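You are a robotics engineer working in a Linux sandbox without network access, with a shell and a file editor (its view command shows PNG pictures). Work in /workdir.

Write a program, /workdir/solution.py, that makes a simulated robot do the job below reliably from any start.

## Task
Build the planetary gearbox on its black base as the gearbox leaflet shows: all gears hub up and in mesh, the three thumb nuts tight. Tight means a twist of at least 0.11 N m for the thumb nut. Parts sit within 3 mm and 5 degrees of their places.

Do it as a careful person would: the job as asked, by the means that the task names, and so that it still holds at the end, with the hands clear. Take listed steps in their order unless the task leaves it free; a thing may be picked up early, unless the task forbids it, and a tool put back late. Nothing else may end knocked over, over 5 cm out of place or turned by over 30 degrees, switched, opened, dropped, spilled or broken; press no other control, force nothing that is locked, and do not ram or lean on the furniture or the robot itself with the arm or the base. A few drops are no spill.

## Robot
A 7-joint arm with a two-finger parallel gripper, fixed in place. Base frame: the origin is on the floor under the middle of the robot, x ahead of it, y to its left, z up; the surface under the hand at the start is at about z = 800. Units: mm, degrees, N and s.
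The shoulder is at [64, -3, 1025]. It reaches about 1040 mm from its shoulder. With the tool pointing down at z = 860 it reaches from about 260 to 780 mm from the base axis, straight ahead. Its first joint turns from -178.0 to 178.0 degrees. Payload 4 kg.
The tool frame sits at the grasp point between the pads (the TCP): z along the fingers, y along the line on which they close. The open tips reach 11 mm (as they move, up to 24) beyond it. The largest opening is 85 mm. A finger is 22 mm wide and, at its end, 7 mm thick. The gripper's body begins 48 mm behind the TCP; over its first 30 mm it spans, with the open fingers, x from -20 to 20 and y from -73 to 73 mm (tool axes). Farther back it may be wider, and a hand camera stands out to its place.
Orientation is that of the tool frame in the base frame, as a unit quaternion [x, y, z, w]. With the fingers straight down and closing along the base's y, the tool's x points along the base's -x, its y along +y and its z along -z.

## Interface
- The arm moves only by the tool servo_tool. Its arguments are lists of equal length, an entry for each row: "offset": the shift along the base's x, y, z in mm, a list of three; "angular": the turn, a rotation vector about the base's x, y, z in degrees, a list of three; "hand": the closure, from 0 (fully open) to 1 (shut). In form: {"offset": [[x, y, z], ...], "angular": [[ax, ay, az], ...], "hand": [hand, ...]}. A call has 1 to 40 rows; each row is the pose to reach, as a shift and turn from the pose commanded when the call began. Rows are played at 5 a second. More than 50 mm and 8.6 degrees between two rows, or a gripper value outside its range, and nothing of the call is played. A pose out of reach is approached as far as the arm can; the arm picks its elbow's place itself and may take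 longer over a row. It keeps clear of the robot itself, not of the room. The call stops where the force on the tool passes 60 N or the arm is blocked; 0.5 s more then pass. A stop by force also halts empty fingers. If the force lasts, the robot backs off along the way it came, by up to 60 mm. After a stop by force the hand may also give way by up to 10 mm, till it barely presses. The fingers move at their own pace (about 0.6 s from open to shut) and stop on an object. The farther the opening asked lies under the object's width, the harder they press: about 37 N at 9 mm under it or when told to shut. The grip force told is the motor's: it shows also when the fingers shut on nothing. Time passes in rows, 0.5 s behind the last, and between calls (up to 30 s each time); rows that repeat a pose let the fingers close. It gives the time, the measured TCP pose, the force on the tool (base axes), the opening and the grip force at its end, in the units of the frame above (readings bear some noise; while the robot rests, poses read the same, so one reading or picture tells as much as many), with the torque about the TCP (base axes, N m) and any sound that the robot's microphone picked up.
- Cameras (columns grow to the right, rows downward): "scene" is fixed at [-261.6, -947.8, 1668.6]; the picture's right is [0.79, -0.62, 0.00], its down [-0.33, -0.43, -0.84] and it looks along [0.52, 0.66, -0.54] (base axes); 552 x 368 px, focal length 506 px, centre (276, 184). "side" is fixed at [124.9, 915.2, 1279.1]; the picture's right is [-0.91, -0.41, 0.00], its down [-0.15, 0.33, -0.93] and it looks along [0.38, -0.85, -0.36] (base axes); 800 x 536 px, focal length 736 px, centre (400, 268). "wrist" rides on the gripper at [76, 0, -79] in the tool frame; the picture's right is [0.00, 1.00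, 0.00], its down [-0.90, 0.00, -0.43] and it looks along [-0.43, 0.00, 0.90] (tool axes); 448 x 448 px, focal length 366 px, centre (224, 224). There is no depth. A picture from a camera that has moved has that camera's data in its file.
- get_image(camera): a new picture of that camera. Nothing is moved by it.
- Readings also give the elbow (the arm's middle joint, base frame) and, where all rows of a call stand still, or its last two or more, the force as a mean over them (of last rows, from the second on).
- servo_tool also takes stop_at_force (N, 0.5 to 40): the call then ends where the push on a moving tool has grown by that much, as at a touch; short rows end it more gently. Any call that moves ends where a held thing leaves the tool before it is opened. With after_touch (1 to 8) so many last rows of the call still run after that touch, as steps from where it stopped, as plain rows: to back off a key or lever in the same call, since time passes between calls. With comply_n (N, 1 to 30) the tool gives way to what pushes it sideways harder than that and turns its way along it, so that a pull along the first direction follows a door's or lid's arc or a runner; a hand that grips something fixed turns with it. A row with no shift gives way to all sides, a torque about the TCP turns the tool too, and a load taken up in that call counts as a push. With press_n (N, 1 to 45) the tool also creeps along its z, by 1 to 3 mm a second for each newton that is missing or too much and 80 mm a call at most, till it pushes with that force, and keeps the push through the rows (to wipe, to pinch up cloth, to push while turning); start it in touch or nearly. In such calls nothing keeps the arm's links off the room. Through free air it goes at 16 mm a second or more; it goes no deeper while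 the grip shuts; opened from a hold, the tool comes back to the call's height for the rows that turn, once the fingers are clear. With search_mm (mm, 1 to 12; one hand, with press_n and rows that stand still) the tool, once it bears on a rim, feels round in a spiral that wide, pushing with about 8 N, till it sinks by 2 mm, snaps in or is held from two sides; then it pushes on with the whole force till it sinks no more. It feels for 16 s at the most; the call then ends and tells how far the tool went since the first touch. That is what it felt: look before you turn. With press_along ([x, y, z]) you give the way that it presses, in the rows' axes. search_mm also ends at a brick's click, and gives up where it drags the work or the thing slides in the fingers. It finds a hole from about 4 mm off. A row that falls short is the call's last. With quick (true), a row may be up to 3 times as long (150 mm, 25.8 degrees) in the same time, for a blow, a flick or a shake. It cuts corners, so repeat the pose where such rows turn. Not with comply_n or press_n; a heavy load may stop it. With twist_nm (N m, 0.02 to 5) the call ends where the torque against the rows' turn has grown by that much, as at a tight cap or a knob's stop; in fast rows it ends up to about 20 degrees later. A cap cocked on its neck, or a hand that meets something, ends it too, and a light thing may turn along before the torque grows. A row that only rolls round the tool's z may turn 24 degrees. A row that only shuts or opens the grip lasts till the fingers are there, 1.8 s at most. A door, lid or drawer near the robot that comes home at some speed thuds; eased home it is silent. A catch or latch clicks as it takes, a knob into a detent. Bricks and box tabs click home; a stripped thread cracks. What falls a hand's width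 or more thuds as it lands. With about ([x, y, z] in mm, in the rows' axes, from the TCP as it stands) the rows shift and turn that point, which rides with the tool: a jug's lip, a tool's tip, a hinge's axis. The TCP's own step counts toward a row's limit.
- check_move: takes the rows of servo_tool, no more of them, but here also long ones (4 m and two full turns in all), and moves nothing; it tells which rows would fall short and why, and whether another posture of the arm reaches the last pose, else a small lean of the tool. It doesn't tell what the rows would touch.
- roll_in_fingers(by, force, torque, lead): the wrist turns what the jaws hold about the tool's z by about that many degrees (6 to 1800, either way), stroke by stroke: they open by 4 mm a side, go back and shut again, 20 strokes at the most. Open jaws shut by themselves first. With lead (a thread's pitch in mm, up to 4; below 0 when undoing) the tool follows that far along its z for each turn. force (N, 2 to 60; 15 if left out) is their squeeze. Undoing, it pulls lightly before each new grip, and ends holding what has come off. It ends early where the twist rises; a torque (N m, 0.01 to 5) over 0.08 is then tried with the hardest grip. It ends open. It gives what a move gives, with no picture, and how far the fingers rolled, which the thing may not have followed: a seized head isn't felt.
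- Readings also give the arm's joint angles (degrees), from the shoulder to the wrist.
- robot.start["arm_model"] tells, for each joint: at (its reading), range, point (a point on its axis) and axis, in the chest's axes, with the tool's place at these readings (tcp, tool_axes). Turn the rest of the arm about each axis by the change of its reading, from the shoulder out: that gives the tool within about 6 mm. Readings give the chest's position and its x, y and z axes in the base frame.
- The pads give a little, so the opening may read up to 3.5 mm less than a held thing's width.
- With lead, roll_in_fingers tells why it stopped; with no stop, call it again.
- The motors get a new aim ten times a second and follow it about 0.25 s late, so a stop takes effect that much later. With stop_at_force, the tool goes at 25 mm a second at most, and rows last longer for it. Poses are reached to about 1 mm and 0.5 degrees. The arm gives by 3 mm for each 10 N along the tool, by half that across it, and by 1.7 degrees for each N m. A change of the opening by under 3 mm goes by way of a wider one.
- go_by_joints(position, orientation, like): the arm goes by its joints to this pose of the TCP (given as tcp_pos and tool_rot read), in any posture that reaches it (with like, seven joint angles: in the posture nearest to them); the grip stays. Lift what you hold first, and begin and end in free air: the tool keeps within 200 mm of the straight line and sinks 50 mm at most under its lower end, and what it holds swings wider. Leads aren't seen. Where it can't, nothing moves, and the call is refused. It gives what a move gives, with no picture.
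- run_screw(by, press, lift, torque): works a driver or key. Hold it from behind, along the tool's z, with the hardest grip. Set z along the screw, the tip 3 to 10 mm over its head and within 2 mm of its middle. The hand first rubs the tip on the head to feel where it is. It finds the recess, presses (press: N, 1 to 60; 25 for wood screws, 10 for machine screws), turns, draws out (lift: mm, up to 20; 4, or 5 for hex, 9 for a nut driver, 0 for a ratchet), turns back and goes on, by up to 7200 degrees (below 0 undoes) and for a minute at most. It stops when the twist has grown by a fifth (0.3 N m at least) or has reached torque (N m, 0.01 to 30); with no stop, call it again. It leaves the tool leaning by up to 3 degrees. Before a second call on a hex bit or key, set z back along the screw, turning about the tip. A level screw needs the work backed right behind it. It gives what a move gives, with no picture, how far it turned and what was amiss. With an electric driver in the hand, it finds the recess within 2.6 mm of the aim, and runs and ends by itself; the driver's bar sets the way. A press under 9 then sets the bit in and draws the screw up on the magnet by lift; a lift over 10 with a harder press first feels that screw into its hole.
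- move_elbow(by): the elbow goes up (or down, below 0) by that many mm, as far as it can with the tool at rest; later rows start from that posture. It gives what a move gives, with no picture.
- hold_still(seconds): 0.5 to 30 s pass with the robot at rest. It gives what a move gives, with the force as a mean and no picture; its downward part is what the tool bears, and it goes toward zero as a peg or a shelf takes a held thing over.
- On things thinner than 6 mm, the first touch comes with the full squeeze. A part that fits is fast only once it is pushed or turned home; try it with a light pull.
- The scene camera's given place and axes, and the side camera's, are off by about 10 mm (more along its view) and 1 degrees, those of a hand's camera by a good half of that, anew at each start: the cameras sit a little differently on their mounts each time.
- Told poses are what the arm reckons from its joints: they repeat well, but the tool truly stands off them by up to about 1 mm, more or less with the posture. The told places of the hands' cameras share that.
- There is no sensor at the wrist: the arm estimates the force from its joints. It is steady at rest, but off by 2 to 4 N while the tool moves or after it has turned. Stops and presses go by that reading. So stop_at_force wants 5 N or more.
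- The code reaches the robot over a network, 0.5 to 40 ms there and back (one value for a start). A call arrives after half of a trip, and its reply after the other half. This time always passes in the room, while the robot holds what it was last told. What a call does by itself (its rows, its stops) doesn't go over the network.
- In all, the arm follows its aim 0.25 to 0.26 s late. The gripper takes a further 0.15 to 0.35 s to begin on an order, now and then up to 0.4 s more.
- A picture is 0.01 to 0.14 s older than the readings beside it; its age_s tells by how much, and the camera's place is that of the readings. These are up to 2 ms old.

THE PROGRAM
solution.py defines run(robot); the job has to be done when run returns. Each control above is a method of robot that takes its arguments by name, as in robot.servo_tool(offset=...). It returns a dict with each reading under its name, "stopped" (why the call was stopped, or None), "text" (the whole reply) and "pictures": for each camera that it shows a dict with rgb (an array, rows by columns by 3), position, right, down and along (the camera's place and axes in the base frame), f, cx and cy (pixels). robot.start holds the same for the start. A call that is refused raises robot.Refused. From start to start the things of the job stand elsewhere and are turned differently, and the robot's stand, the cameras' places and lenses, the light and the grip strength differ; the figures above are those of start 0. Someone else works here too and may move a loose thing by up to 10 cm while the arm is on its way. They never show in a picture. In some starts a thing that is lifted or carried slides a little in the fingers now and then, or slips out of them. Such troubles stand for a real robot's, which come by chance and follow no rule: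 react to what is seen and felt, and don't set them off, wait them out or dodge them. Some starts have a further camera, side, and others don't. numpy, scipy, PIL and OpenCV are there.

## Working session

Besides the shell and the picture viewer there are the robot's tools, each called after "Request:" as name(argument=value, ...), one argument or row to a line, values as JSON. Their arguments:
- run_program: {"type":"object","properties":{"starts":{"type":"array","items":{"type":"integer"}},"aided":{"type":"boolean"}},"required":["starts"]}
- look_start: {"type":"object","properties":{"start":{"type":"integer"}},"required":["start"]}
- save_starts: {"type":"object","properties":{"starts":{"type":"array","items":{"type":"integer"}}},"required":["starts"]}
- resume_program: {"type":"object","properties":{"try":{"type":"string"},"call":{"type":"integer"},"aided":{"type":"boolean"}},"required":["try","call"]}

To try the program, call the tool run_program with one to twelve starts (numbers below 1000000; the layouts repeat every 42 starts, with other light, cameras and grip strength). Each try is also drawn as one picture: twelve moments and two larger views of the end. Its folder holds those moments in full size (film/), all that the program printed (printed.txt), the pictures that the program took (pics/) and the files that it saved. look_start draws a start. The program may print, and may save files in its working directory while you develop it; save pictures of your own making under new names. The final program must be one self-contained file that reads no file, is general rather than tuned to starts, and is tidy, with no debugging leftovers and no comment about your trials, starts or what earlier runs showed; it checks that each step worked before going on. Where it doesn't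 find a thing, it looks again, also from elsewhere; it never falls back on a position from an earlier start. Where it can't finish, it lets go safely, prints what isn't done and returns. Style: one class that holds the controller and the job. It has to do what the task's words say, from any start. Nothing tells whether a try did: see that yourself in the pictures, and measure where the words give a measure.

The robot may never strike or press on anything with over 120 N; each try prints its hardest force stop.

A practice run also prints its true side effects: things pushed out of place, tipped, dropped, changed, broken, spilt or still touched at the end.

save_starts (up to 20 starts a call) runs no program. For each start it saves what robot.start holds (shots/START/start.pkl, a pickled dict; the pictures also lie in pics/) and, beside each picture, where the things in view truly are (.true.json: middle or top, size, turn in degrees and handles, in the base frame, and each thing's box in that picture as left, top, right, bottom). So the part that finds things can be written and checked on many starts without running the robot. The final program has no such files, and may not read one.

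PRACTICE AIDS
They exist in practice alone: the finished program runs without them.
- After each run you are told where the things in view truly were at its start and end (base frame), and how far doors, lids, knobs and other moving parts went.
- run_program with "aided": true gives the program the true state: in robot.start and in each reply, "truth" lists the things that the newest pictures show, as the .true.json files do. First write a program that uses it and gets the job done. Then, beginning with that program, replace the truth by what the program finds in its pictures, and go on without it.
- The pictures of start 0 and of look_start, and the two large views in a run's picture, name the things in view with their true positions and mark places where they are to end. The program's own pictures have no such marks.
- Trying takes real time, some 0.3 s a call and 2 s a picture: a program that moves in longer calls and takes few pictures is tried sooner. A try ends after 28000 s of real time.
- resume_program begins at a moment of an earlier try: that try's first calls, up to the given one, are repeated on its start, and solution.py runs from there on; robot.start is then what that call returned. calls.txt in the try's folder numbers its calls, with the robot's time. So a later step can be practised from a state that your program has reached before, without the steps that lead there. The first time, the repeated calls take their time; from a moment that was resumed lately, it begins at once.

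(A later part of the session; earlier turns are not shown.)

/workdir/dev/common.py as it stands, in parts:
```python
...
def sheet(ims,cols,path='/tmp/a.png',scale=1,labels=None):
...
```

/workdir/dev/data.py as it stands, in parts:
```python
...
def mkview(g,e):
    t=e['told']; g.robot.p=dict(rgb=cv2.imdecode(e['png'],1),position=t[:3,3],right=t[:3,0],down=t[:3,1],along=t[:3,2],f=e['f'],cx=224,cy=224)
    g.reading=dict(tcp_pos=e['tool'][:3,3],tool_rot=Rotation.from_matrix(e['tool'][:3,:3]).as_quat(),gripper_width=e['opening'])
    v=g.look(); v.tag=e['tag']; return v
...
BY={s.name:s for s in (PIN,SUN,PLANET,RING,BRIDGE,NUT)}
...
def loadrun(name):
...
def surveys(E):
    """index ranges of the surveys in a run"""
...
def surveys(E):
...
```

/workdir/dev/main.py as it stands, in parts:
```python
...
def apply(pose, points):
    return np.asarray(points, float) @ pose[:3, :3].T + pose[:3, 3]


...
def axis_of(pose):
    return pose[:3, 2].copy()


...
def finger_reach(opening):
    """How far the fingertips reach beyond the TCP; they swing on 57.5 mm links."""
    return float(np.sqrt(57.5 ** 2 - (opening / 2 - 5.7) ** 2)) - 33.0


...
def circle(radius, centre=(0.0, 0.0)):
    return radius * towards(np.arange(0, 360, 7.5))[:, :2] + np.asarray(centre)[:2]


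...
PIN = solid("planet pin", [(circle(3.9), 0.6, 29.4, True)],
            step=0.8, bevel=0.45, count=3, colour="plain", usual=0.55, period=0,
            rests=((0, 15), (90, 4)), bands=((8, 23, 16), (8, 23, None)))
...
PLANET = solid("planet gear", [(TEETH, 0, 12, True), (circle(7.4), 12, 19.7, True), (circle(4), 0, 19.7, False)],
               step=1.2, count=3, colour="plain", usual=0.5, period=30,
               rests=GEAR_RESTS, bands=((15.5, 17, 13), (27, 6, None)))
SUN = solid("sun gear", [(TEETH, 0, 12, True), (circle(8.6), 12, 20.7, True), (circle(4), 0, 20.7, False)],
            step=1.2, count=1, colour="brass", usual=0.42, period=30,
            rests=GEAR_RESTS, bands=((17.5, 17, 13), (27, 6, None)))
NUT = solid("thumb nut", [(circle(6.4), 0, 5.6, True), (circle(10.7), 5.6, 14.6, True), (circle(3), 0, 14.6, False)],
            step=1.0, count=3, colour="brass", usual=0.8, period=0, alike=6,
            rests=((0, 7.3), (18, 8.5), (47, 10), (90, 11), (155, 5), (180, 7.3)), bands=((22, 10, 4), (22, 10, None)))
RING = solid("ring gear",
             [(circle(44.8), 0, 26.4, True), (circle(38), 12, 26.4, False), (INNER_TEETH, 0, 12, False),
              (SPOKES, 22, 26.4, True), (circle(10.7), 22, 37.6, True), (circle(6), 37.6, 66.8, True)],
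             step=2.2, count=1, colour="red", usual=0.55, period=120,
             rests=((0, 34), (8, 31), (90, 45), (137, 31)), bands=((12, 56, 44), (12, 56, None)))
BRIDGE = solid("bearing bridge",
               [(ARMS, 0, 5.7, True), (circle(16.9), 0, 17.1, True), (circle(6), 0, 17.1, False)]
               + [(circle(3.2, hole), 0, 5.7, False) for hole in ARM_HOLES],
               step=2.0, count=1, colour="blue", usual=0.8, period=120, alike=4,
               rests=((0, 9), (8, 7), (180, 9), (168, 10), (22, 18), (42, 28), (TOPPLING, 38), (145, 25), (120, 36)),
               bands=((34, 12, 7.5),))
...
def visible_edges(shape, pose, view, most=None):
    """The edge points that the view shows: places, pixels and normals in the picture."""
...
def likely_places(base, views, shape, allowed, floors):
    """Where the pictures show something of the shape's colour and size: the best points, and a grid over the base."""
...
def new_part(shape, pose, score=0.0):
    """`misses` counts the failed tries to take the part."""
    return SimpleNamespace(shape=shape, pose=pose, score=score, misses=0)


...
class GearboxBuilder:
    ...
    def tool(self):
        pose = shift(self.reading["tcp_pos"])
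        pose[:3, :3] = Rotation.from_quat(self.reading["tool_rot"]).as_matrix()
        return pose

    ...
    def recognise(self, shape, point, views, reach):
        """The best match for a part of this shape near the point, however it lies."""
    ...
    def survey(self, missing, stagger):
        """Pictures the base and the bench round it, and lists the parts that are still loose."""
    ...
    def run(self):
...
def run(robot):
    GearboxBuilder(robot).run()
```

```bash
cd /workdir/dev; cat data.py; cat common.py | head -40; cat t28.py
```

```text
import sys,glob,pickle,os
from common import *
src=''.join(open(f).read() for f in sorted(glob.glob('/workdir/dev/p[0-9]_*.py')))
open('/workdir/dev/main.py','w').write(src)
from main import *
class Fake:
    def __init__(s,n): s.start=start(n%42)
    def get_image(s,camera): return {'pictures':{'wrist':s.p}}
def mkview(g,e):
    t=e['told']; g.robot.p=dict(rgb=cv2.imdecode(e['png'],1),position=t[:3,3],right=t[:3,0],down=t[:3,1],along=t[:3,2],f=e['f'],cx=224,cy=224)
    g.reading=dict(tcp_pos=e['tool'][:3,3],tool_rot=Rotation.from_matrix(e['tool'][:3,:3]).as_quat(),gripper_width=e['opening'])
    v=g.look(); v.tag=e['tag']; return v
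def load(n):
    D=pickle.load(open(sorted(glob.glob(f'/workdir/runs/*_start{n}/D.pkl'))[0],'rb'))
    g=GearboxBuilder(Fake(n)); g.base=D['base']; g.mount_error=D['err']; g.mount=D['mount']; g.bench=g.base[2,3]-PLATE_HEIGHT
    return g,[mkview(g,e) for e in D['log']],D['truth']
SETS=[0,1,2,5,11,13,15,26,29,33,40]
def overlay(shape,pose,v,size=300,half=None,gain=1.2,draw=True):
    c=apply(pose,shape.middle); u=project(v,c); half=half or max(shape.radius,shape.height/2)*1.5
    s=size/(2*half*v.f/np.linalg.norm(c-origin(v.camera)))
    M=np.array([[s,0,size/2-s*u[0]],[0,s,size/2-s*u[1]]])
    im=np.clip(cv2.warpAffine(v.image,M,(size,size),flags=cv2.INTER_CUBIC)*gain,0,255).astype(np.uint8)
    if draw:
        for p in visible_edges(shape,pose,v)[1]: cv2.circle(im,tuple(np.rint((M@np.r_[p,1])*16).astype(int).tolist()),12,(0,255,0),-1,cv2.LINE_AA,4)
    return im
BY={s.name:s for s in (PIN,SUN,PLANET,RING,BRIDGE,NUT)}
def load0():
    P=pickle.load(open('/workdir/runs/005_start0/P.pkl','rb')); g=GearboxBuilder(Fake(0)); x=np.load('/workdir/dev/x0.npy')[5:]; g.mount_error=shift(x[:3])@turn(x[3:]); V=[]
    for p in P:
        g.robot.p=p[1]; g.reading={'tcp_pos':p[2],'tool_rot':p[3],'gripper_width':p[4]}; V.append(g.look())
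    return g,V
def brute(shape,c,views,tilts,reach=3):
    G=level_grid(reach,.7); H=[]
    for t in tilts:
        for a in attitudes(shape,t):
            p=placed(a,shape.middle,np.array(c,float)); s=match_scores(shape,p,views,G,200); H.append((s.max(),shift(G[s.argmax()])@p))
    H.sort(key=lambda h:-h[0])
    return max((refine(shape,p,views) for _,p in H[:4]),key=lambda r:r[1])
def loadrun(name):
    d=sorted(glob.glob(f'/workdir/runs/{name}'))[-1]; n=int(d.split('start')[-1]); E=[]
    with open(d+'/V.pkl','rb') as f:
        while True:
            try: E.append(pickle.load(f))
            except EOFError: break
    g=GearboxBuilder(Fake(n)); e=E[-1]; g.base=e['base']; g.mount_error=e['err']; g.mount=e['mount']
    if g.base is not None: g.bench=g.base[2,3]-PLATE_HEIGHT
    return g,E
def resurvey(name,upto):
    """state after the survey that ended at view `upto`"""
    g,E=loadrun(name); k0=upto
    while E[k0-1]['tag']=='survey' and upto-k0<19: k0-=1
    e=E[upto]; g.base=e['base']; V=[mkview(g,x) for x in E[k0:upto+1]]
    g.fitted=[SimpleNamespace(shape=BY[n],pose=p,score=2) for n,p in e['fitted']]
    g.ground,g.bench_top=chart_bench(g.base,V)
    g.floors=np.where(g.ground>g.bench+RACK+1,np.float32(g.bench),g.ground)
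    g.loose=[SimpleNamespace(shape=BY[n],pose=p,score=1) for n,p in E[min(upto+1,len(E)-1)]['parts']]; g.chart_obstacles()
    g.reading=dict(g.reading); g.aim=g.tool; g.reading['joint angles']=g.posture(g.aim)
    return g,E,V
def surveys(E):
    """index ranges of the surveys in a run"""
    out=[]; k=0
    while k<len(E):
        if E[k]['tag'] in('survey','view_base'):
            j=k
            while j+1<len(E) and E[j+1]['tag'] in('survey','view_base') and j-k<23: j+=1
            out.append((k,j)); k=j
        k+=1
    return out
def state(name,k):
    """builder as after the survey that precedes view k (parts as logged at view k)"""
    g,E=loadrun(name); a,b=[s for s in surveys(E) if s[1]<=k][-1]
    g.base=E[b]['base']; V=[mkview(g,x) for x in E[a:b+1]]
    g.fitted=[new_part(BY[n],p,2) for n,p in E[b]['fitted']]
    g.ground,g.bench_top=chart_bench(g.base,V)
    g.floors=np.where(g.ground>g.bench+RACK+1,np.float32(g.bench),g.ground)
    on_plate = ndimage.binary_erosion(PLATE_AREA, iterations=2)
    g.floors[on_plate] = np.round(grown(g.heights_with(g.fitted), 4))[on_plate]
    g.loose=[new_part(BY[n],p,1) for n,p in E[k]['parts']]; g.chart_obstacles()
    g.reading=dict(g.reading); g.aim=g.tool; g.reading['joint angles']=g.posture(g.aim)
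    return g,E,V
np.set_printoptions(precision=2,suppress=True,linewidth=200)
def surveys(E):
    out=[]; k=0; new=any(e['tag']=='view_base' for e in E)
    while k<len(E):
        if E[k]['tag']=='survey':
            j=k
            while j+1<len(E) and E[j+1]['tag']=='survey' and j-k<23: j+=1
            out.append((k-4*new,j)); k=j
        k+=1
    return out
import pickle, json, glob, numpy as np
def truth(s):
    out=[]
    for f in sorted(glob.glob(f'/workdir/shots/{s}/pics/*.true.json')):
        for t in json.load(open(f))['things']:
            if not any(o['name']==t['name'] and o['centre']==t['centre'] for o in out): out.append(t)
    return out
def start(s): return pickle.load(open(f'/workdir/shots/{s}/start.pkl','rb'))
import cv2
def sheet(ims,cols,path='/tmp/a.png',scale=1,labels=None):
    ims=[np.ascontiguousarray(cv2.resize(np.ascontiguousarray(i),None,fx=scale,fy=scale,interpolation=cv2.INTER_CUBIC if scale>1 else cv2.INTER_AREA)) for i in ims]
    h=max(i.shape[0] for i in ims); w=max(i.shape[1] for i in ims)
    out=np.zeros((h*(-(-len(ims)//cols)),w*cols,3),np.uint8)
    for k,i in enumerate(ims):
        if i.ndim==2: i=np.dstack([i]*3)
        if labels: cv2.putText(i,str(labels[k]),(3,14),0,0.45,(0,255,0),1)
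        out[k//cols*h:k//cols*h+i.shape[0],k%cols*w:k%cols*w+i.shape[1]]=i
    cv2.imwrite(path,out[:,:,::-1])
# replays surveys of a run with the present code
from data import *
import time
def replay(name,idx,missing):
    g,E=loadrun(name); S=surveys(E); a,b=S[0]; g.first_views=[mkview(g,x) for x in E[a:b+1]] if idx else []
    a,b=S[idx]; V=[mkview(g,x) for x in E[a:b+1]]; g.base=E[a]['base']
    g.fitted=[new_part(BY[n],p,2) for n,p in E[a]['fitted']]
    it=iter(V); g.look_at=lambda *a,**k: next(it,None); g.open_in_the_clear=lambda o:None
    t=time.time(); g.survey(missing,0)
    print(name,idx,f'{time.time()-t:.0f}s',np.round(g.arrivals).tolist(),' | '.join(f"{p.shape.name[-4:]} {middle_of(p).round().astype(int)} t{tilt_of(p.pose):.0f} s{p.score:.2f}" for p in g.loose if p.shape is missing or missing is None),flush=True)
for a in sys.argv[1:]:
    n,i,m=a.split(','); replay(n,int(i),globals().get(m))
```

```bash
cd /workdir/dev; export OMP_NUM_THREADS=1 OPENBLAS_NUM_THREADS=1; cat > t35.py <<'EOF'
from data import *
ims=[];L=[]
for name,ks in (('026_start107',(149,150,151,202,203,231)),('026_start217',(148,149,150))):
    g,E=loadrun(name)
    for k in ks:
        v=mkview(g,E[k]); im=v.image.copy(); e=E[k]
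        if e['held']: pose=v.tool@e['held'][1]
        else: pose=[p for n,p in e['parts'] if n=='ring gear'][0]
        for p in visible_edges(RING,pose,v)[1]: cv2.circle(im,tuple(np.rint(p).astype(int).tolist()),1,(0,255,0),-1)
        ims.append(im);L.append(f'{name[-3:]} {k}')
        if e['held']: print(name,k,'knob in tool',apply(e['held'][1],56*Z),axis_of(e['held'][1]),'tip',finger_reach(e['opening']))
sheet(ims,3,labels=L)
EOF
python3 t35.py
```

```text
026_start107 151 knob in tool [-2.76 -0.   20.21] [-0.98 -0.    0.17] tip 24.499913043412505
026_start107 203 knob in tool [-0.61 -0.   21.22] [ 0.98 -0.    0.17] tip 24.499913043412505
026_start107 231 knob in tool [ 2.59  0.   20.46] [0.98 0.   0.18] tip 24.499913043412505
026_start217 150 knob in tool [-5.92 -0.   20.4 ] [ 0.94 -0.    0.34] tip 24.499978260865454
```

View /tmp/a.png

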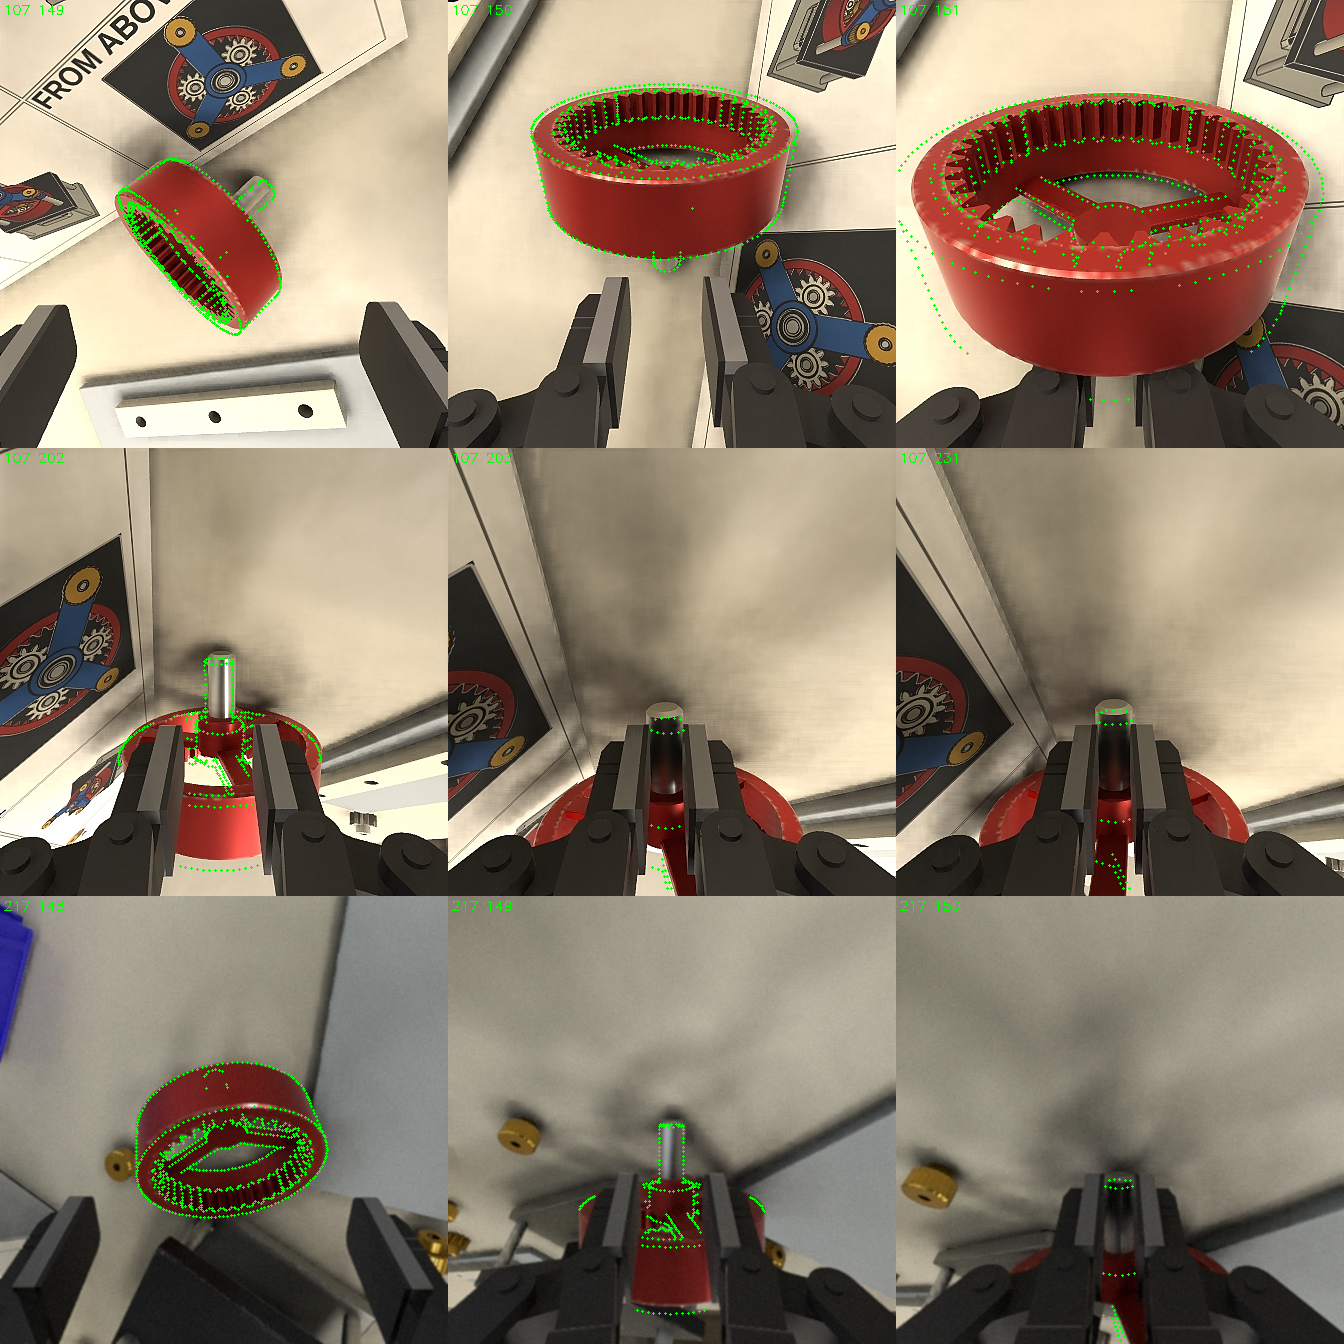

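```bash
cd /workdir/runs; for s in 243 248 256 217; do echo "== $s"; tail -n 22 026_start$s/log.txt | cut -c1-200; ls -l --time-style=full-iso 026_start$s/log.txt; done; echo; awk '/#303 /,/^@320 v[0-9]* SET/' 026_start38/log.txt | cut -c1-260; awk '/#146 /,/^@152 v[0-9]* PICK/' 026_start23/log.txt | cut -c1-260
```

```text
== 243
   #253 466.6 go_by {} -> [634.5, -256.6, 1014.9] F[1.2, 1.1, -0.3] T[-0.05, 0.19, -0.1] w85.3/0.0 q[-24, 28, 0, 80, -1, 47, 1]  
   #255 468.4 go_by {} -> [636.6, -411.5, 1015.1] F[1.6, 1.5, -0.5] T[-0.18, 0.21, -0.19] w85.3/0.1 q[-35, 40, 1, 60, -1, 55, 1]  
   #257 471.3 go_by {} -> [773.9, -336.9, 1015.9] F[0.6, -0.3, -0.3] T[0.01, 0.12, -0.05] w85.3/0.1 q[-25, 55, 1, 29, 0, 71, 0]  
   #259 473.9 go_by {} -> [773.3, -192.0, 1014.6] F[0.5, 0.6, -0.3] T[-0.03, 0.05, 0.02] w85.3/0.0 q[-16, 44, -1, 51, 1, 59, 0]  
   #261 475.1 go_by {} -> [773.3, -57.2, 1014.7] F[1.2, 2.0, -0.4] T[-0.25, 0.04, -0.2] w85.3/0.1 q[-5, 41, 0, 58, 0, 56, 1]  
   #263 476.2 go_by {} -> [773.8, 48.4, 1014.3] F[-0.5, 1.5, -0.5] T[-0.11, 0.05, -0.11] w85.3/0.1 q[4, 41, 0, 58, 0, 56, 1]  
   #265 478.1 go_by {} -> [775.0, 152.8, 1015.2] F[0.6, 1.1, -1.4] T[-0.09, 0.0, -0.13] w85.3/0.0 q[11, 43, -2, 53, 1, 58, 0]  
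   #267 479.6 go_by {} -> [777.2, 289.6, 1015.2] F[0.8, 0.4, -1.5] T[0.03, 0.1, -0.07] w85.3/0.0 q[22, 51, 0, 37, 0, 66, 0]  
   #269 481.6 go_by {} -> [764.3, 425.6, 1011.7] F[1.3, 1.4, -1.4] T[-0.18, 0.24, -0.11] w85.3/0.2 q[31, 58, -1, 27, 1, 65, 0]  
@270 v118 SURVEY [[687.0, 143.0, 805.0], [706.0, 163.0, 805.0], [674.0, 127.0, 805.0]] 
      bearing bridge [690. 162. 833.] t150 s0.76 
      thumb nut [ 667. -162.  814.] t5 s1.10 
      thumb nut [ 736. -229.  806.] t7 s1.10 
      thumb nut [ 858. -120.  806.] t2 s1.02 
      planet gear [526. 292. 808.] t1 s1.08 
      planet gear [689. 469. 809.] t1 s1.03 
      planet gear [530. 211. 808.] t0 s1.02 
      planet pin [717. 327. 814.] t1 s1.21 
      planet pin [491. 170. 814.] t0 s1.10 
      planet pin [ 691. -306.  804.] t90 s0.50 
      planet pin [670. 339. 833.] t1 s0.46 
      planet pin [670. 267. 833.] t1 s0.44
-rw-r--r-- 1 agent agent 23749 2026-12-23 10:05:56.975597565 +0000 026_start243/log.txt
== 248
   #260 487.9 go_by {} -> [479.3, -246.3, 1015.5] F[-2.5, 1.5, -0.2] T[-0.11, -0.32, 0.16] w85.0/0.0 q[-29, 10, 2, 107, -1, 38, 2]  
   #262 489.6 go_by {} -> [484.1, -399.3, 1015.5] F[-0.4, -0.4, 1.5] T[0.14, 0.03, 0.13] w85.0/0.2 q[-44, 22, 0, 90, 0, 43, 1]  
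   #264 491.7 go_by {} -> [619.1, -326.4, 1015.4] F[-1.3, -0.7, 2.2] T[0.33, -0.18, 0.24] w85.0/0.1 q[-30, 31, 0, 76, 0, 49, 0]  
   #266 493.1 go_by {} -> [615.7, -183.2, 1014.9] F[-1.9, 1.9, 0.1] T[-0.07, -0.42, 0.07] w85.0/0.1 q[-18, 23, 0, 89, 0, 43, 0]  
   #268 495.1 go_by {} -> [614.2, -51.2, 1015.6] F[-2.4, -0.3, 1.1] T[-0.1, -0.54, -0.08] w85.0/0.0 q[-6, 19, 0, 95, 0, 41, 0]  
   #270 496.4 go_by {} -> [614.0, 52.0, 1015.1] F[-1.1, -0.7, 1.4] T[0.2, -0.29, 0.0] w85.0/0.0 q[5, 19, 0, 95, 0, 41, 0]  
   #272 497.6 go_by {} -> [615.1, 155.2, 1015.1] F[-1.6, 0.0, 1.2] T[-0.06, -0.39, -0.16] w85.0/0.0 q[15, 22, -1, 91, 0, 42, 0]  
   #274 498.8 go_by {} -> [618.4, 288.6, 1015.6] F[-1.8, -0.5, 1.0] T[-0.01, -0.44, 0.02] w85.0/0.0 q[27, 28, 0, 80, 0, 47, 0]  
   #276 500.6 go_by {} -> [621.4, 431.3, 1015.2] F[-1.2, -0.5, 2.2] T[-0.06, -0.24, 0.0] w85.0/0.0 q[37, 40, -1, 60, 0, 55, 0]  
@277 v114 SURVEY [[587.0, 254.0, 806.0], [550.0, 251.0, 806.0], [572.0, 215.0, 806.0], [550.0, 233.0, 806.0], [552.0, 273.0, 806.0], [532.0, 169.0, 814.0], [522.0, 142.0, 806.0]] 
      ring gear [573. 245. 842.] t13 s1.02 
      bearing bridge [530. 109. 874.] t0 s1.03 
      thumb nut [ 496. -262.  815.] t6 s1.13 
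      thumb nut [ 544. -308.  814.] t2 s1.11 
      thumb nut [652. -21. 807.] t8 s1.11 
      sun gear [557. 395. 814.] t19 s0.85 
      planet gear [395. 279. 810.] t1 s1.12 
      planet gear [592. 327. 810.] t0 s1.09 
      planet gear [463. 311. 818.] t0 s1.08 
      planet pin [356.  50. 815.] t0 s1.38 
      planet pin [429.  84. 815.] t1 s1.32 
      planet pin [396. 149. 815.] t0 s1.29
-rw-r--r-- 1 agent agent 25119 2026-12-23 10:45:22.951697358 +0000 026_start248/log.txt
== 256
   #319 617.4 go_by {} -> [584.4, -292.7, 1011.2] F[-0.1, 0.8, -6.4] T[-0.36, -0.34, 0.1] w84.8/0.0 q[-29, 25, 0, 86, 0, 44, 0]  
   #321 619.3 go_by {} -> [588.5, -448.2, 1011.9] F[0.1, 0.5, -6.8] T[-0.35, -0.31, 0.05] w84.8/0.2 q[-40, 37, 1, 65, -1, 52, 0]  
   #323 621.1 go_by {} -> [724.6, -372.3, 1010.3] F[0.0, -0.1, -5.5] T[-0.24, -0.31, 0.31] w84.8/0.1 q[-29, 49, 0, 42, 0, 64, -1]  
   #325 623.5 go_by {} -> [720.1, -230.0, 1011.5] F[-0.3, -1.2, -4.9] T[0.04, -0.3, 0.23] w84.8/0.0 q[-19, 38, 0, 63, 0, 53, -1]  
   #327 624.8 go_by {} -> [717.4, -96.2, 1011.9] F[-0.1, 0.4, -5.5] T[-0.12, -0.42, 0.15] w84.8/0.1 q[-9, 33, 0, 72, 0, 50, -1]  
   #329 626.0 go_by {} -> [715.6, 8.2, 1012.0] F[0.2, -0.5, -4.3] T[0.07, -0.39, 0.18] w84.8/0.1 q[0, 32, 0, 74, 0, 49, -1]  
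   #331 627.2 go_by {} -> [715.9, 112.0, 1011.9] F[-1.8, 0.9, -5.5] T[-0.11, -0.57, 0.16] w84.8/0.2 q[10, 33, 0, 72, 1, 49, -1]  
   #333 628.4 go_by {} -> [716.8, 245.3, 1011.9] F[1.6, 1.3, -3.9] T[-0.2, 0.0, 0.1] w84.8/0.0 q[20, 38, 0, 63, 1, 54, -1]  
   #335 630.3 go_by {} -> [719.4, 388.8, 1012.6] F[0.5, 0.4, -5.5] T[-0.03, -0.26, 0.04] w84.8/0.2 q[30, 50, -2, 41, 2, 64, -1]  
@336 v146 SURVEY [[480.0, -9.0, 805.0], [659.0, -111.0, 805.0], [641.0, -108.0, 813.0], [500.0, -3.0, 805.0], [509.0, 34.0, 805.0], [655.0, -87.0, 805.0], [626.0, -128.0, 813.0], [520.0, -53.0, 805.0]
      ring gear [ 651. -124.  832.] t134 s0.40 
      bearing bridge [483.  -8. 809.] t180 s1.06 
      thumb nut [ 781. -286.  807.] t3 s1.08 
      thumb nut [ 766. -141.  806.] t3 s1.08 
      thumb nut [ 712. -116.  808.] t14 s0.65 
      sun gear [511.  14. 810.] t0 s0.79 
      planet gear [461. -53. 809.] t1 s1.15 
      planet gear [701. 122. 810.] t1 s1.10 
      planet gear [628. 110. 815.] t30 s0.97 
      planet pin [650. 328. 815.] t0 s1.30 
      planet pin [772. -20. 814.] t0 s1.30 
      planet pin [755. -72. 815.] t2 s1.16
-rw-r--r-- 1 agent agent 30110 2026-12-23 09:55:30.759571152 +0000 026_start256/log.txt
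== 217
   #448 849.1 go_by {} -> [553.8, -201.3, 1006.8] F[-2.4, 2.2, -1.2] T[-0.37, -0.28, -0.05] w85.0/0.0 q[-22, 17, 0, 100, -1, 39, 0]  
   #450 850.5 go_by {} -> [557.2, -354.4, 1007.1] F[-0.8, 2.2, -1.0] T[-0.26, 0.01, -0.15] w85.0/0.2 q[-35, 26, 1, 85, -1, 44, 1]  
   #452 852.9 go_by {} -> [693.7, -280.6, 1008.2] F[-2.6, 0.8, -2.3] T[-0.12, -0.45, -0.11] w85.0/0.0 q[-25, 37, -1, 66, 1, 52, 0]  
   #454 854.2 go_by {} -> [691.8, -137.1, 1007.4] F[-1.8, 0.9, -1.5] T[0.0, -0.36, -0.06] w85.0/0.0 q[-12, 31, 0, 77, 0, 47, 0]  
   #456 855.4 go_by {} -> [691.0, -4.9, 1008.1] F[-1.7, 0.8, -0.9] T[-0.05, -0.36, -0.05] w85.0/0.1 q[-1, 29, 0, 80, 0, 46, 0]  
   #458 856.8 go_by {} -> [691.3, 98.9, 1008.0] F[-1.8, 0.8, -1.4] T[0.0, -0.36, -0.13] w85.0/0.0 q[9, 30, 0, 79, 0, 46, 0]  
   #460 857.9 go_by {} -> [692.2, 204.0, 1007.5] F[-2.5, 0.8, -1.3] T[-0.02, -0.43, -0.18] w85.0/0.0 q[18, 34, 0, 73, 0, 49, 0]  
   #462 860.0 go_by {} -> [696.0, 337.3, 1008.2] F[-2.3, 0.8, -0.7] T[-0.03, -0.36, -0.26] w85.0/0.1 q[28, 42, 0, 58, 0, 56, 0]  
   #464 862.3 go_by {} -> [699.1, 482.0, 1007.6] F[-2.3, 0.7, -0.9] T[-0.12, -0.37, -0.17] w85.0/0.0 q[37, 59, -1, 23, 1, 74, 0]  
@465 v201 SURVEY [[620.0, -45.0, 805.0], [395.0, -15.0, 805.0], [689.0, 8.0, 805.0], [415.0, -16.0, 805.0], [618.0, -91.0, 805.0], [455.0, -21.0, 805.0], [369.0, -60.0, 805.0], [371.0, -35.0, 805.0]] 
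      ring gear [585. -15. 846.] t93 s0.37 
      bearing bridge [400. -15. 808.] t0 s1.01 
      thumb nut [691.   3. 806.] t13 s1.66 
      thumb nut [655. 184. 806.] t13 s1.06 
      thumb nut [513. -60. 810.] t92 s0.51 
      sun gear [607. 270. 810.] t1 s0.89 
      planet gear [419. 143. 810.] t1 s0.94 
      planet gear [646. 329. 809.] t2 s0.93 
      planet gear [408. 254. 809.] t0 s0.90 
      planet pin [474. 129. 815.] t1 s1.34 
      planet pin [488. 332. 823.] t0 s1.16 
      planet pin [651. 272. 815.] t1 s1.08
-rw-r--r-- 1 agent agent 42477 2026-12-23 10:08:49.175604828 +0000 026_start217/log.txt

   #303 610.3 go_by {} -> [440.0, 525.8, 929.8] F[0.4, -1.1, -1.1] T[0.07, 0.06, 0.08] w85.3/0.1 q[54, 44, 0, 62, 2, 63, 13]  
   #304 613.2 go_by {} -> [384.2, 477.4, 929.2] F[2.6, -1.6, -1.3] T[0.15, 0.28, 0.08] w85.3/0.2 q[55, 28, -1, 99, 4, 28, 55]  
@305 v122 INSPECT True bearing bridge [429.34 504.26 809.59] tilt 179.67 score 1.08 was 1.08
@305 v122 PLAN_MOVE [448.39 471.05 885.88] tilt 118.0 spin -60.0 part [432.81 498.05 835.64] tilt 68.0 spin 180.0
   #306 618.2 servo 3r [0. 0. 0.] [ 0. -0.  0.]  -> [384.3, 477.5, 929.1] F[3.1, -1.4, -1.7] T[0.14, 0.28, 0.13] w30.4/0.0 q[55, 28, -1, 99, 4, 28, 55]  
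   #307 623.5 go_by {} -> [352.1, 496.9, 869.5] F[1.3, -1.1, -0.6] T[-0.01, 0.13, 0.1] w30.4/0.1 q[70, 42, 0, 82, 26, 54, -34]  
   #308 628.6 go_by {} -> [339.9, 536.9, 889.0] F[1.5, 0.1, -2.4] T[-0.35, -0.01, 0.05] w30.4/0.1 q[86, 57, 2, 64, 47, 80, -123]  
   #309 629.8 servo 3r [  0.   0. -30.] [ 0. -0.  0.]  -> [340.1, 536.7, 859.0] F[1.9, 0.3, -1.5] T[-0.1, -0.02, -0.53] w30.4/0.0 q[86, 60, 2, 65, 47, 77, -125]  
   #311 630.8 servo 2r [ 9.99 -3.75 -8.81] [-0.   0.1 -0. ]  -> [349.6, 533.3, 849.8] F[1.6, 1.0, -2.3] T[-0.27, 0.03, -0.2] w30.4/0.0 q[85, 60, 3, 66, 48, 76, -126]  
   #312 633.1 servo 8r [ 24.48  -9.02 -21.8 ] [ 0. -0. -0.] {'stop_at_force': 10} -> [373.9, 523.7, 827.6] F[-0.8, -1.0, 1.7] T[0.11, 0.09, 0.09] w30.4/0.1 q[83, 62, 4, 68, 49, 72, -126]  
   #313 634.8 servo 3r [0. 0. 0.] [ 0. -0. -0.]  -> [374.7, 524.1, 828.0] F[-0.4, -0.2, 0.9] T[0.11, -0.13, 0.01] w19.1/36.2 q[83, 62, 4, 68, 49, 72, -126]  
@314 v124 CHECK_GRIP bearing bridge [0.06 0.   0.03] [ 0.02 -0.19 -0.02] 0.98
   #315 637.5 servo 8r [-11.92   4.39  27.18] [ 0. -0. -0.] {'stop_at_force': 14} -> [362.0, 528.1, 855.3] F[1.3, -0.3, -0.9] T[0.13, 0.31, -0.07] w19.1/35.4 q[84, 59, 3, 67, 48, 75, -125]  
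@315 v124 PICK True bearing bridge [429.11 504.16 809.53] pitch 130.00 roll -103.06 gap 11 w 19.10 35.40
   #316 640.3 servo 11r [  0.   0. 180.] [ 0. -0. -0.]  -> [362.0, 528.2, 1035.5] F[-0.7, -0.2, -1.0] T[-0.22, -0.14, -0.14] w19.1/36.0 q[83, 48, 2, 56, 47, 90, -108]  
   #317 643.1 go_by {} -> [351.0, 436.3, 923.9] F[-0.3, -1.3, -0.5] T[0.12, 0.0, 0.09] w19.1/35.5 q[64, 46, 1, 62, 11, 87, -94]  
   #318 645.6 go_by {} -> [337.9, 446.2, 930.6] F[-0.1, -2.0, -0.1] T[0.06, -0.18, -0.13] w19.1/35.8 q[43, 46, -1, 67, -25, 85, -79]  
   #319 648.3 go_by {} -> [448.3, 470.3, 1035.4] F[-1.3, -3.3, -0.2] T[-0.17, -0.1, -0.17] w19.1/36.4 q[23, 44, -2, 72, -61, 82, -64]  
   #320 650.9 servo 8r [   0.      0.   -129.47] [0. 0. 0.]  -> [448.5, 470.6, 905.9] F[-1.2, -3.0, 2.2] T[-0.16, -0.21, -0.27] w0.0/25.4 q[23, 55, -2, 78, -63, 74, -50] stopped in row 8: the held thing left the tool; the commanded pose is now the measured one
@320 v124 SET_DOWN False
   #146 276.0 go_by {} -> [712.0, 77.4, 881.3] F[-0.6, 2.0, -1.4] T[0.18, 0.22, 0.85] w45.3/0.0 q[7, 63, 2, 32, -2, 91, -35]  
   #148 277.0 servo 2r [ -1.79  -0.01 -14.06] [-0.2  0.1  0.1]  -> [710.1, 77.6, 867.3] F[-1.2, 2.7, -2.2] T[0.2, 0.1, 0.97] w45.3/0.0 q[7, 63, 2, 34, -2, 88, -34]  
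   #149 279.1 servo 8r [ -3.6   -0.19 -33.81] [ 0. -0.  0.] {'stop_at_force': 10} -> [706.4, 77.5, 833.3] F[0.8, -2.0, 0.4] T[0.23, 0.21, -0.07] w45.3/0.0 q[7, 64, 2, 39, -2, 83, -34]  
   #150 280.7 servo 3r [0. 0. 0.] [ 0. -0.  0.]  -> [706.5, 77.5, 833.6] F[0.6, -2.2, 1.0] T[0.27, 0.2, -0.07] w34.1/29.7 q[7, 64, 2, 39, -2, 83, -34]  
@151 v67 CHECK_GRIP bearing bridge [-0.04  0.    0.  ] [-0.    0.05 -0.05] 1.02
   #152 283.2 servo 8r [ 1.59  0.08 29.96] [ 0. -0.  0.] {'stop_at_force': 14} -> [708.4, 77.5, 864.3] F[1.7, -0.2, -1.0] T[0.07, 0.25, -0.06] w0.0/22.4 q[7, 63, 2, 36, -2, 88, -34]  
@152 v67 PICK False bearing bridge [704.16  77.65 811.47] pitch 0.00 roll -35.15 gap 11 w 0.00 22.40
```

```bash
cd /workdir/runs; for d in 026*; do a=$(stat -c %Y $d/V.pkl); b=$(stat -c %Y $d/log.txt); echo $d lastpic $(date -d @$a +%T) lastlog $(date -d @$b +%T) gap $((b-a)) $(ls $d | tr '\n' ' '); done; cat 026_start243/printed.txt; for d in 026_start14 026_start107 026_start35 026_start23 026_start38 026_start217 022_start107 022_start114; do echo $d; ls -tr --time-style=+%s -l $d/pics/*.png 2>/dev/null| awk '{if(p&&$6-p>200)printf "%d ", $6-p; p=$6}'; echo; done
```

```text
026_start107 lastpic 10:20:26 lastlog 10:20:38 gap 12 V.pkl calls.txt film film.png log.txt pics printed.txt solution.py
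026_start14 lastpic 10:46:12 lastlog 10:47:22 gap 70 V.pkl calls.txt film film.png log.txt pics printed.txt solution.py
026_start204 lastpic 09:26:44 lastlog 10:47:50 gap 4866 V.pkl log.txt pics printed.txt solution.py
026_start217 lastpic 09:38:11 lastlog 10:08:49 gap 1838 V.pkl log.txt pics printed.txt solution.py
026_start229 lastpic 09:24:38 lastlog 09:24:54 gap 16 V.pkl calls.txt film film.png log.txt pics printed.txt solution.py
026_start23 lastpic 09:35:06 lastlog 10:48:13 gap 4387 V.pkl log.txt pics printed.txt solution.py
026_start243 lastpic 09:12:33 lastlog 10:05:56 gap 3203 V.pkl log.txt pics printed.txt solution.py
026_start248 lastpic 09:13:10 lastlog 10:45:22 gap 5532 V.pkl log.txt pics printed.txt solution.py
026_start256 lastpic 09:22:17 lastlog 09:55:30 gap 1993 V.pkl log.txt pics printed.txt solution.py
026_start259 lastpic 09:34:44 lastlog 10:32:54 gap 3490 V.pkl log.txt pics printed.txt solution.py
026_start35 lastpic 10:04:27 lastlog 10:18:45 gap 858 V.pkl calls.txt film film.png log.txt pics printed.txt solution.py
026_start38 lastpic 09:30:29 lastlog 10:16:00 gap 2731 V.pkl log.txt pics printed.txt solution.py
026_start14

026_start107

026_start35

026_start23

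026_start38

026_start217

022_start107

022_start114
```

```bash
cd /workdir/dev; export OMP_NUM_THREADS=1 OPENBLAS_NUM_THREADS=1; cp -r /workdir/dev /workdir/dev_bak026; cat > t36.py <<'EOF'
# counts places and times one recognise per shape
from data import *
import time
cv2.setNumThreads(1)
def prep(name,idx):
    g,E=loadrun(name); S=surveys(E); a,b=S[0]; g.first_views=[mkview(g,x) for x in E[a:b+1]] if idx else []
    a,b=S[idx]; V=[mkview(g,x) for x in E[a:b+1]]; g.base=E[a]['base']
    g.fitted=[new_part(BY[n],p,2) for n,p in E[a]['fitted']]
    it=iter(V); g.look_at=lambda *a,**k: next(it,None); g.open_in_the_clear=lambda o:None
    fp=g.find_parts; g.find_parts=lambda *a:[]
    t=time.time(); g.survey(None,0); g.find_parts=fp; g.t=time.time()-t
    return g,V
if __name__=='__main__':
  for name,idx in (('026_start248',3),('022_start107',1)):
    g,V=prep(name,idx); print(name,'chart',round(g.t))
    for sh in (RING,BRIDGE,NUT,SUN,PLANET,PIN):
        t=time.time(); a,b=likely_places(g.base,V,sh,g.bench_top,g.floors); t1=time.time()
        p=g.recognise(sh,apply(g.base,[-20,30,7]),V,8); t2=time.time()
        p=g.recognise(sh,apply(g.base,[-120,30,-58]),V,8); t3=time.time()
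        print(sh.name,len(a),len(g.arrivals),len(b),f'places {t1-t:.1f} base {t2-t1:.1f} bench {t3-t2:.1f}',flush=True)
  import cProfile,pstats
  cProfile.run('g.recognise(PLANET,apply(g.base,[-20,30,7]),V,8)','/tmp/p'); pstats.Stats('/tmp/p').sort_stats('cumtime').print_stats(14)
EOF
python3 t36.py; grep -h "fitted" ../runs/022*/printed.txt
```

```text
026_start248 chart 8
ring gear 1 7 0 places 1.0 base 9.7 bench 5.7
bearing bridge 1 7 53 places 0.9 base 18.1 bench 10.2
thumb nut 4 7 4 places 0.8 base 0.6 bench 0.5
sun gear 4 7 4 places 0.8 base 2.4 bench 2.0
planet gear 20 7 50 places 1.1 base 2.6 bench 2.1
planet pin 45 7 72 places 1.1 base 0.2 bench 0.2
022_start107 chart 8
ring gear 1 0 0 places 0.9 base 9.7 bench 5.7
bearing bridge 1 0 0 places 0.9 base 21.9 bench 11.7
thumb nut 3 0 5 places 1.0 base 0.7 bench 0.6
sun gear 3 0 5 places 0.9 base 2.8 bench 2.4
planet gear 20 0 32 places 1.1 base 2.9 bench 2.4
planet pin 45 0 51 places 1.1 base 0.2 bench 0.2
Wed Dec 23 10:52:33 2026    /tmp/p

         1194253 function calls (1194232 primitive calls) in 2.855 seconds

   Ordered by: cumulative time
   List reduced from 179 to 14 due to restriction <14>

   ncalls  tottime  percall  cumtime  percall filename:lineno(function)
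        1    0.000    0.000    2.855    2.855 {built-in method builtins.exec}
        1    0.000    0.000    2.855    2.855 <string>:1(<module>)
        1    0.000    0.000    2.855    2.855 /workdir/dev/main.py:1154(recognise)
        3    0.008    0.003    2.851    0.950 /workdir/dev/main.py:696(best_pose)
      969    0.343    0.000    2.049    0.002 /workdir/dev/main.py:420(match_scores)
     3423    0.361    0.000    1.711    0.000 /workdir/dev/main.py:399(visible_edges)
       24    0.033    0.001    0.833    0.035 /workdir/dev/main.py:453(refine)
  977/956    0.000    0.000    0.703    0.001 {built-in method builtins.max}
        6    0.000    0.000    0.703    0.117 /workdir/dev/main.py:482(best_fit)
       24    0.000    0.000    0.703    0.029 /workdir/dev/main.py:710(<genexpr>)
     3423    0.231    0.000    0.414    0.000 /workdir/dev/main.py:297(filled)
      492    0.093    0.000    0.262    0.001 /workdir/dev/main.py:439(edge_offsets)
    17631    0.215    0.000    0.218    0.000 /workdir/dev/main.py:188(project)


fitted 12 real 3408 cpu 104 MB 317
fitted 12 real 3436 cpu 144 MB 362
fitted 6 real 3287 cpu 1218 MB 362
fitted 12 real 3490 cpu 134 MB 365
fitted 12 real 3386 cpu 100 MB 357
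fitted 12 real 3593 cpu 94 MB 316
fitted 12 real 3467 cpu 147 MB 355
fitted 12 real 3252 cpu 101 MB 315
fitted 12 real 3554 cpu 142 MB 364
Not finished: the bearing bridge could not be taken and fitted. Still to fit: 1 x bearing bridge, 3 x thumb nut.
fitted 8 real 3096 cpu 372 MB 379
fitted 12 real 3553 cpu 143 MB 359
fitted 12 real 3374 cpu 92 MB 303
```

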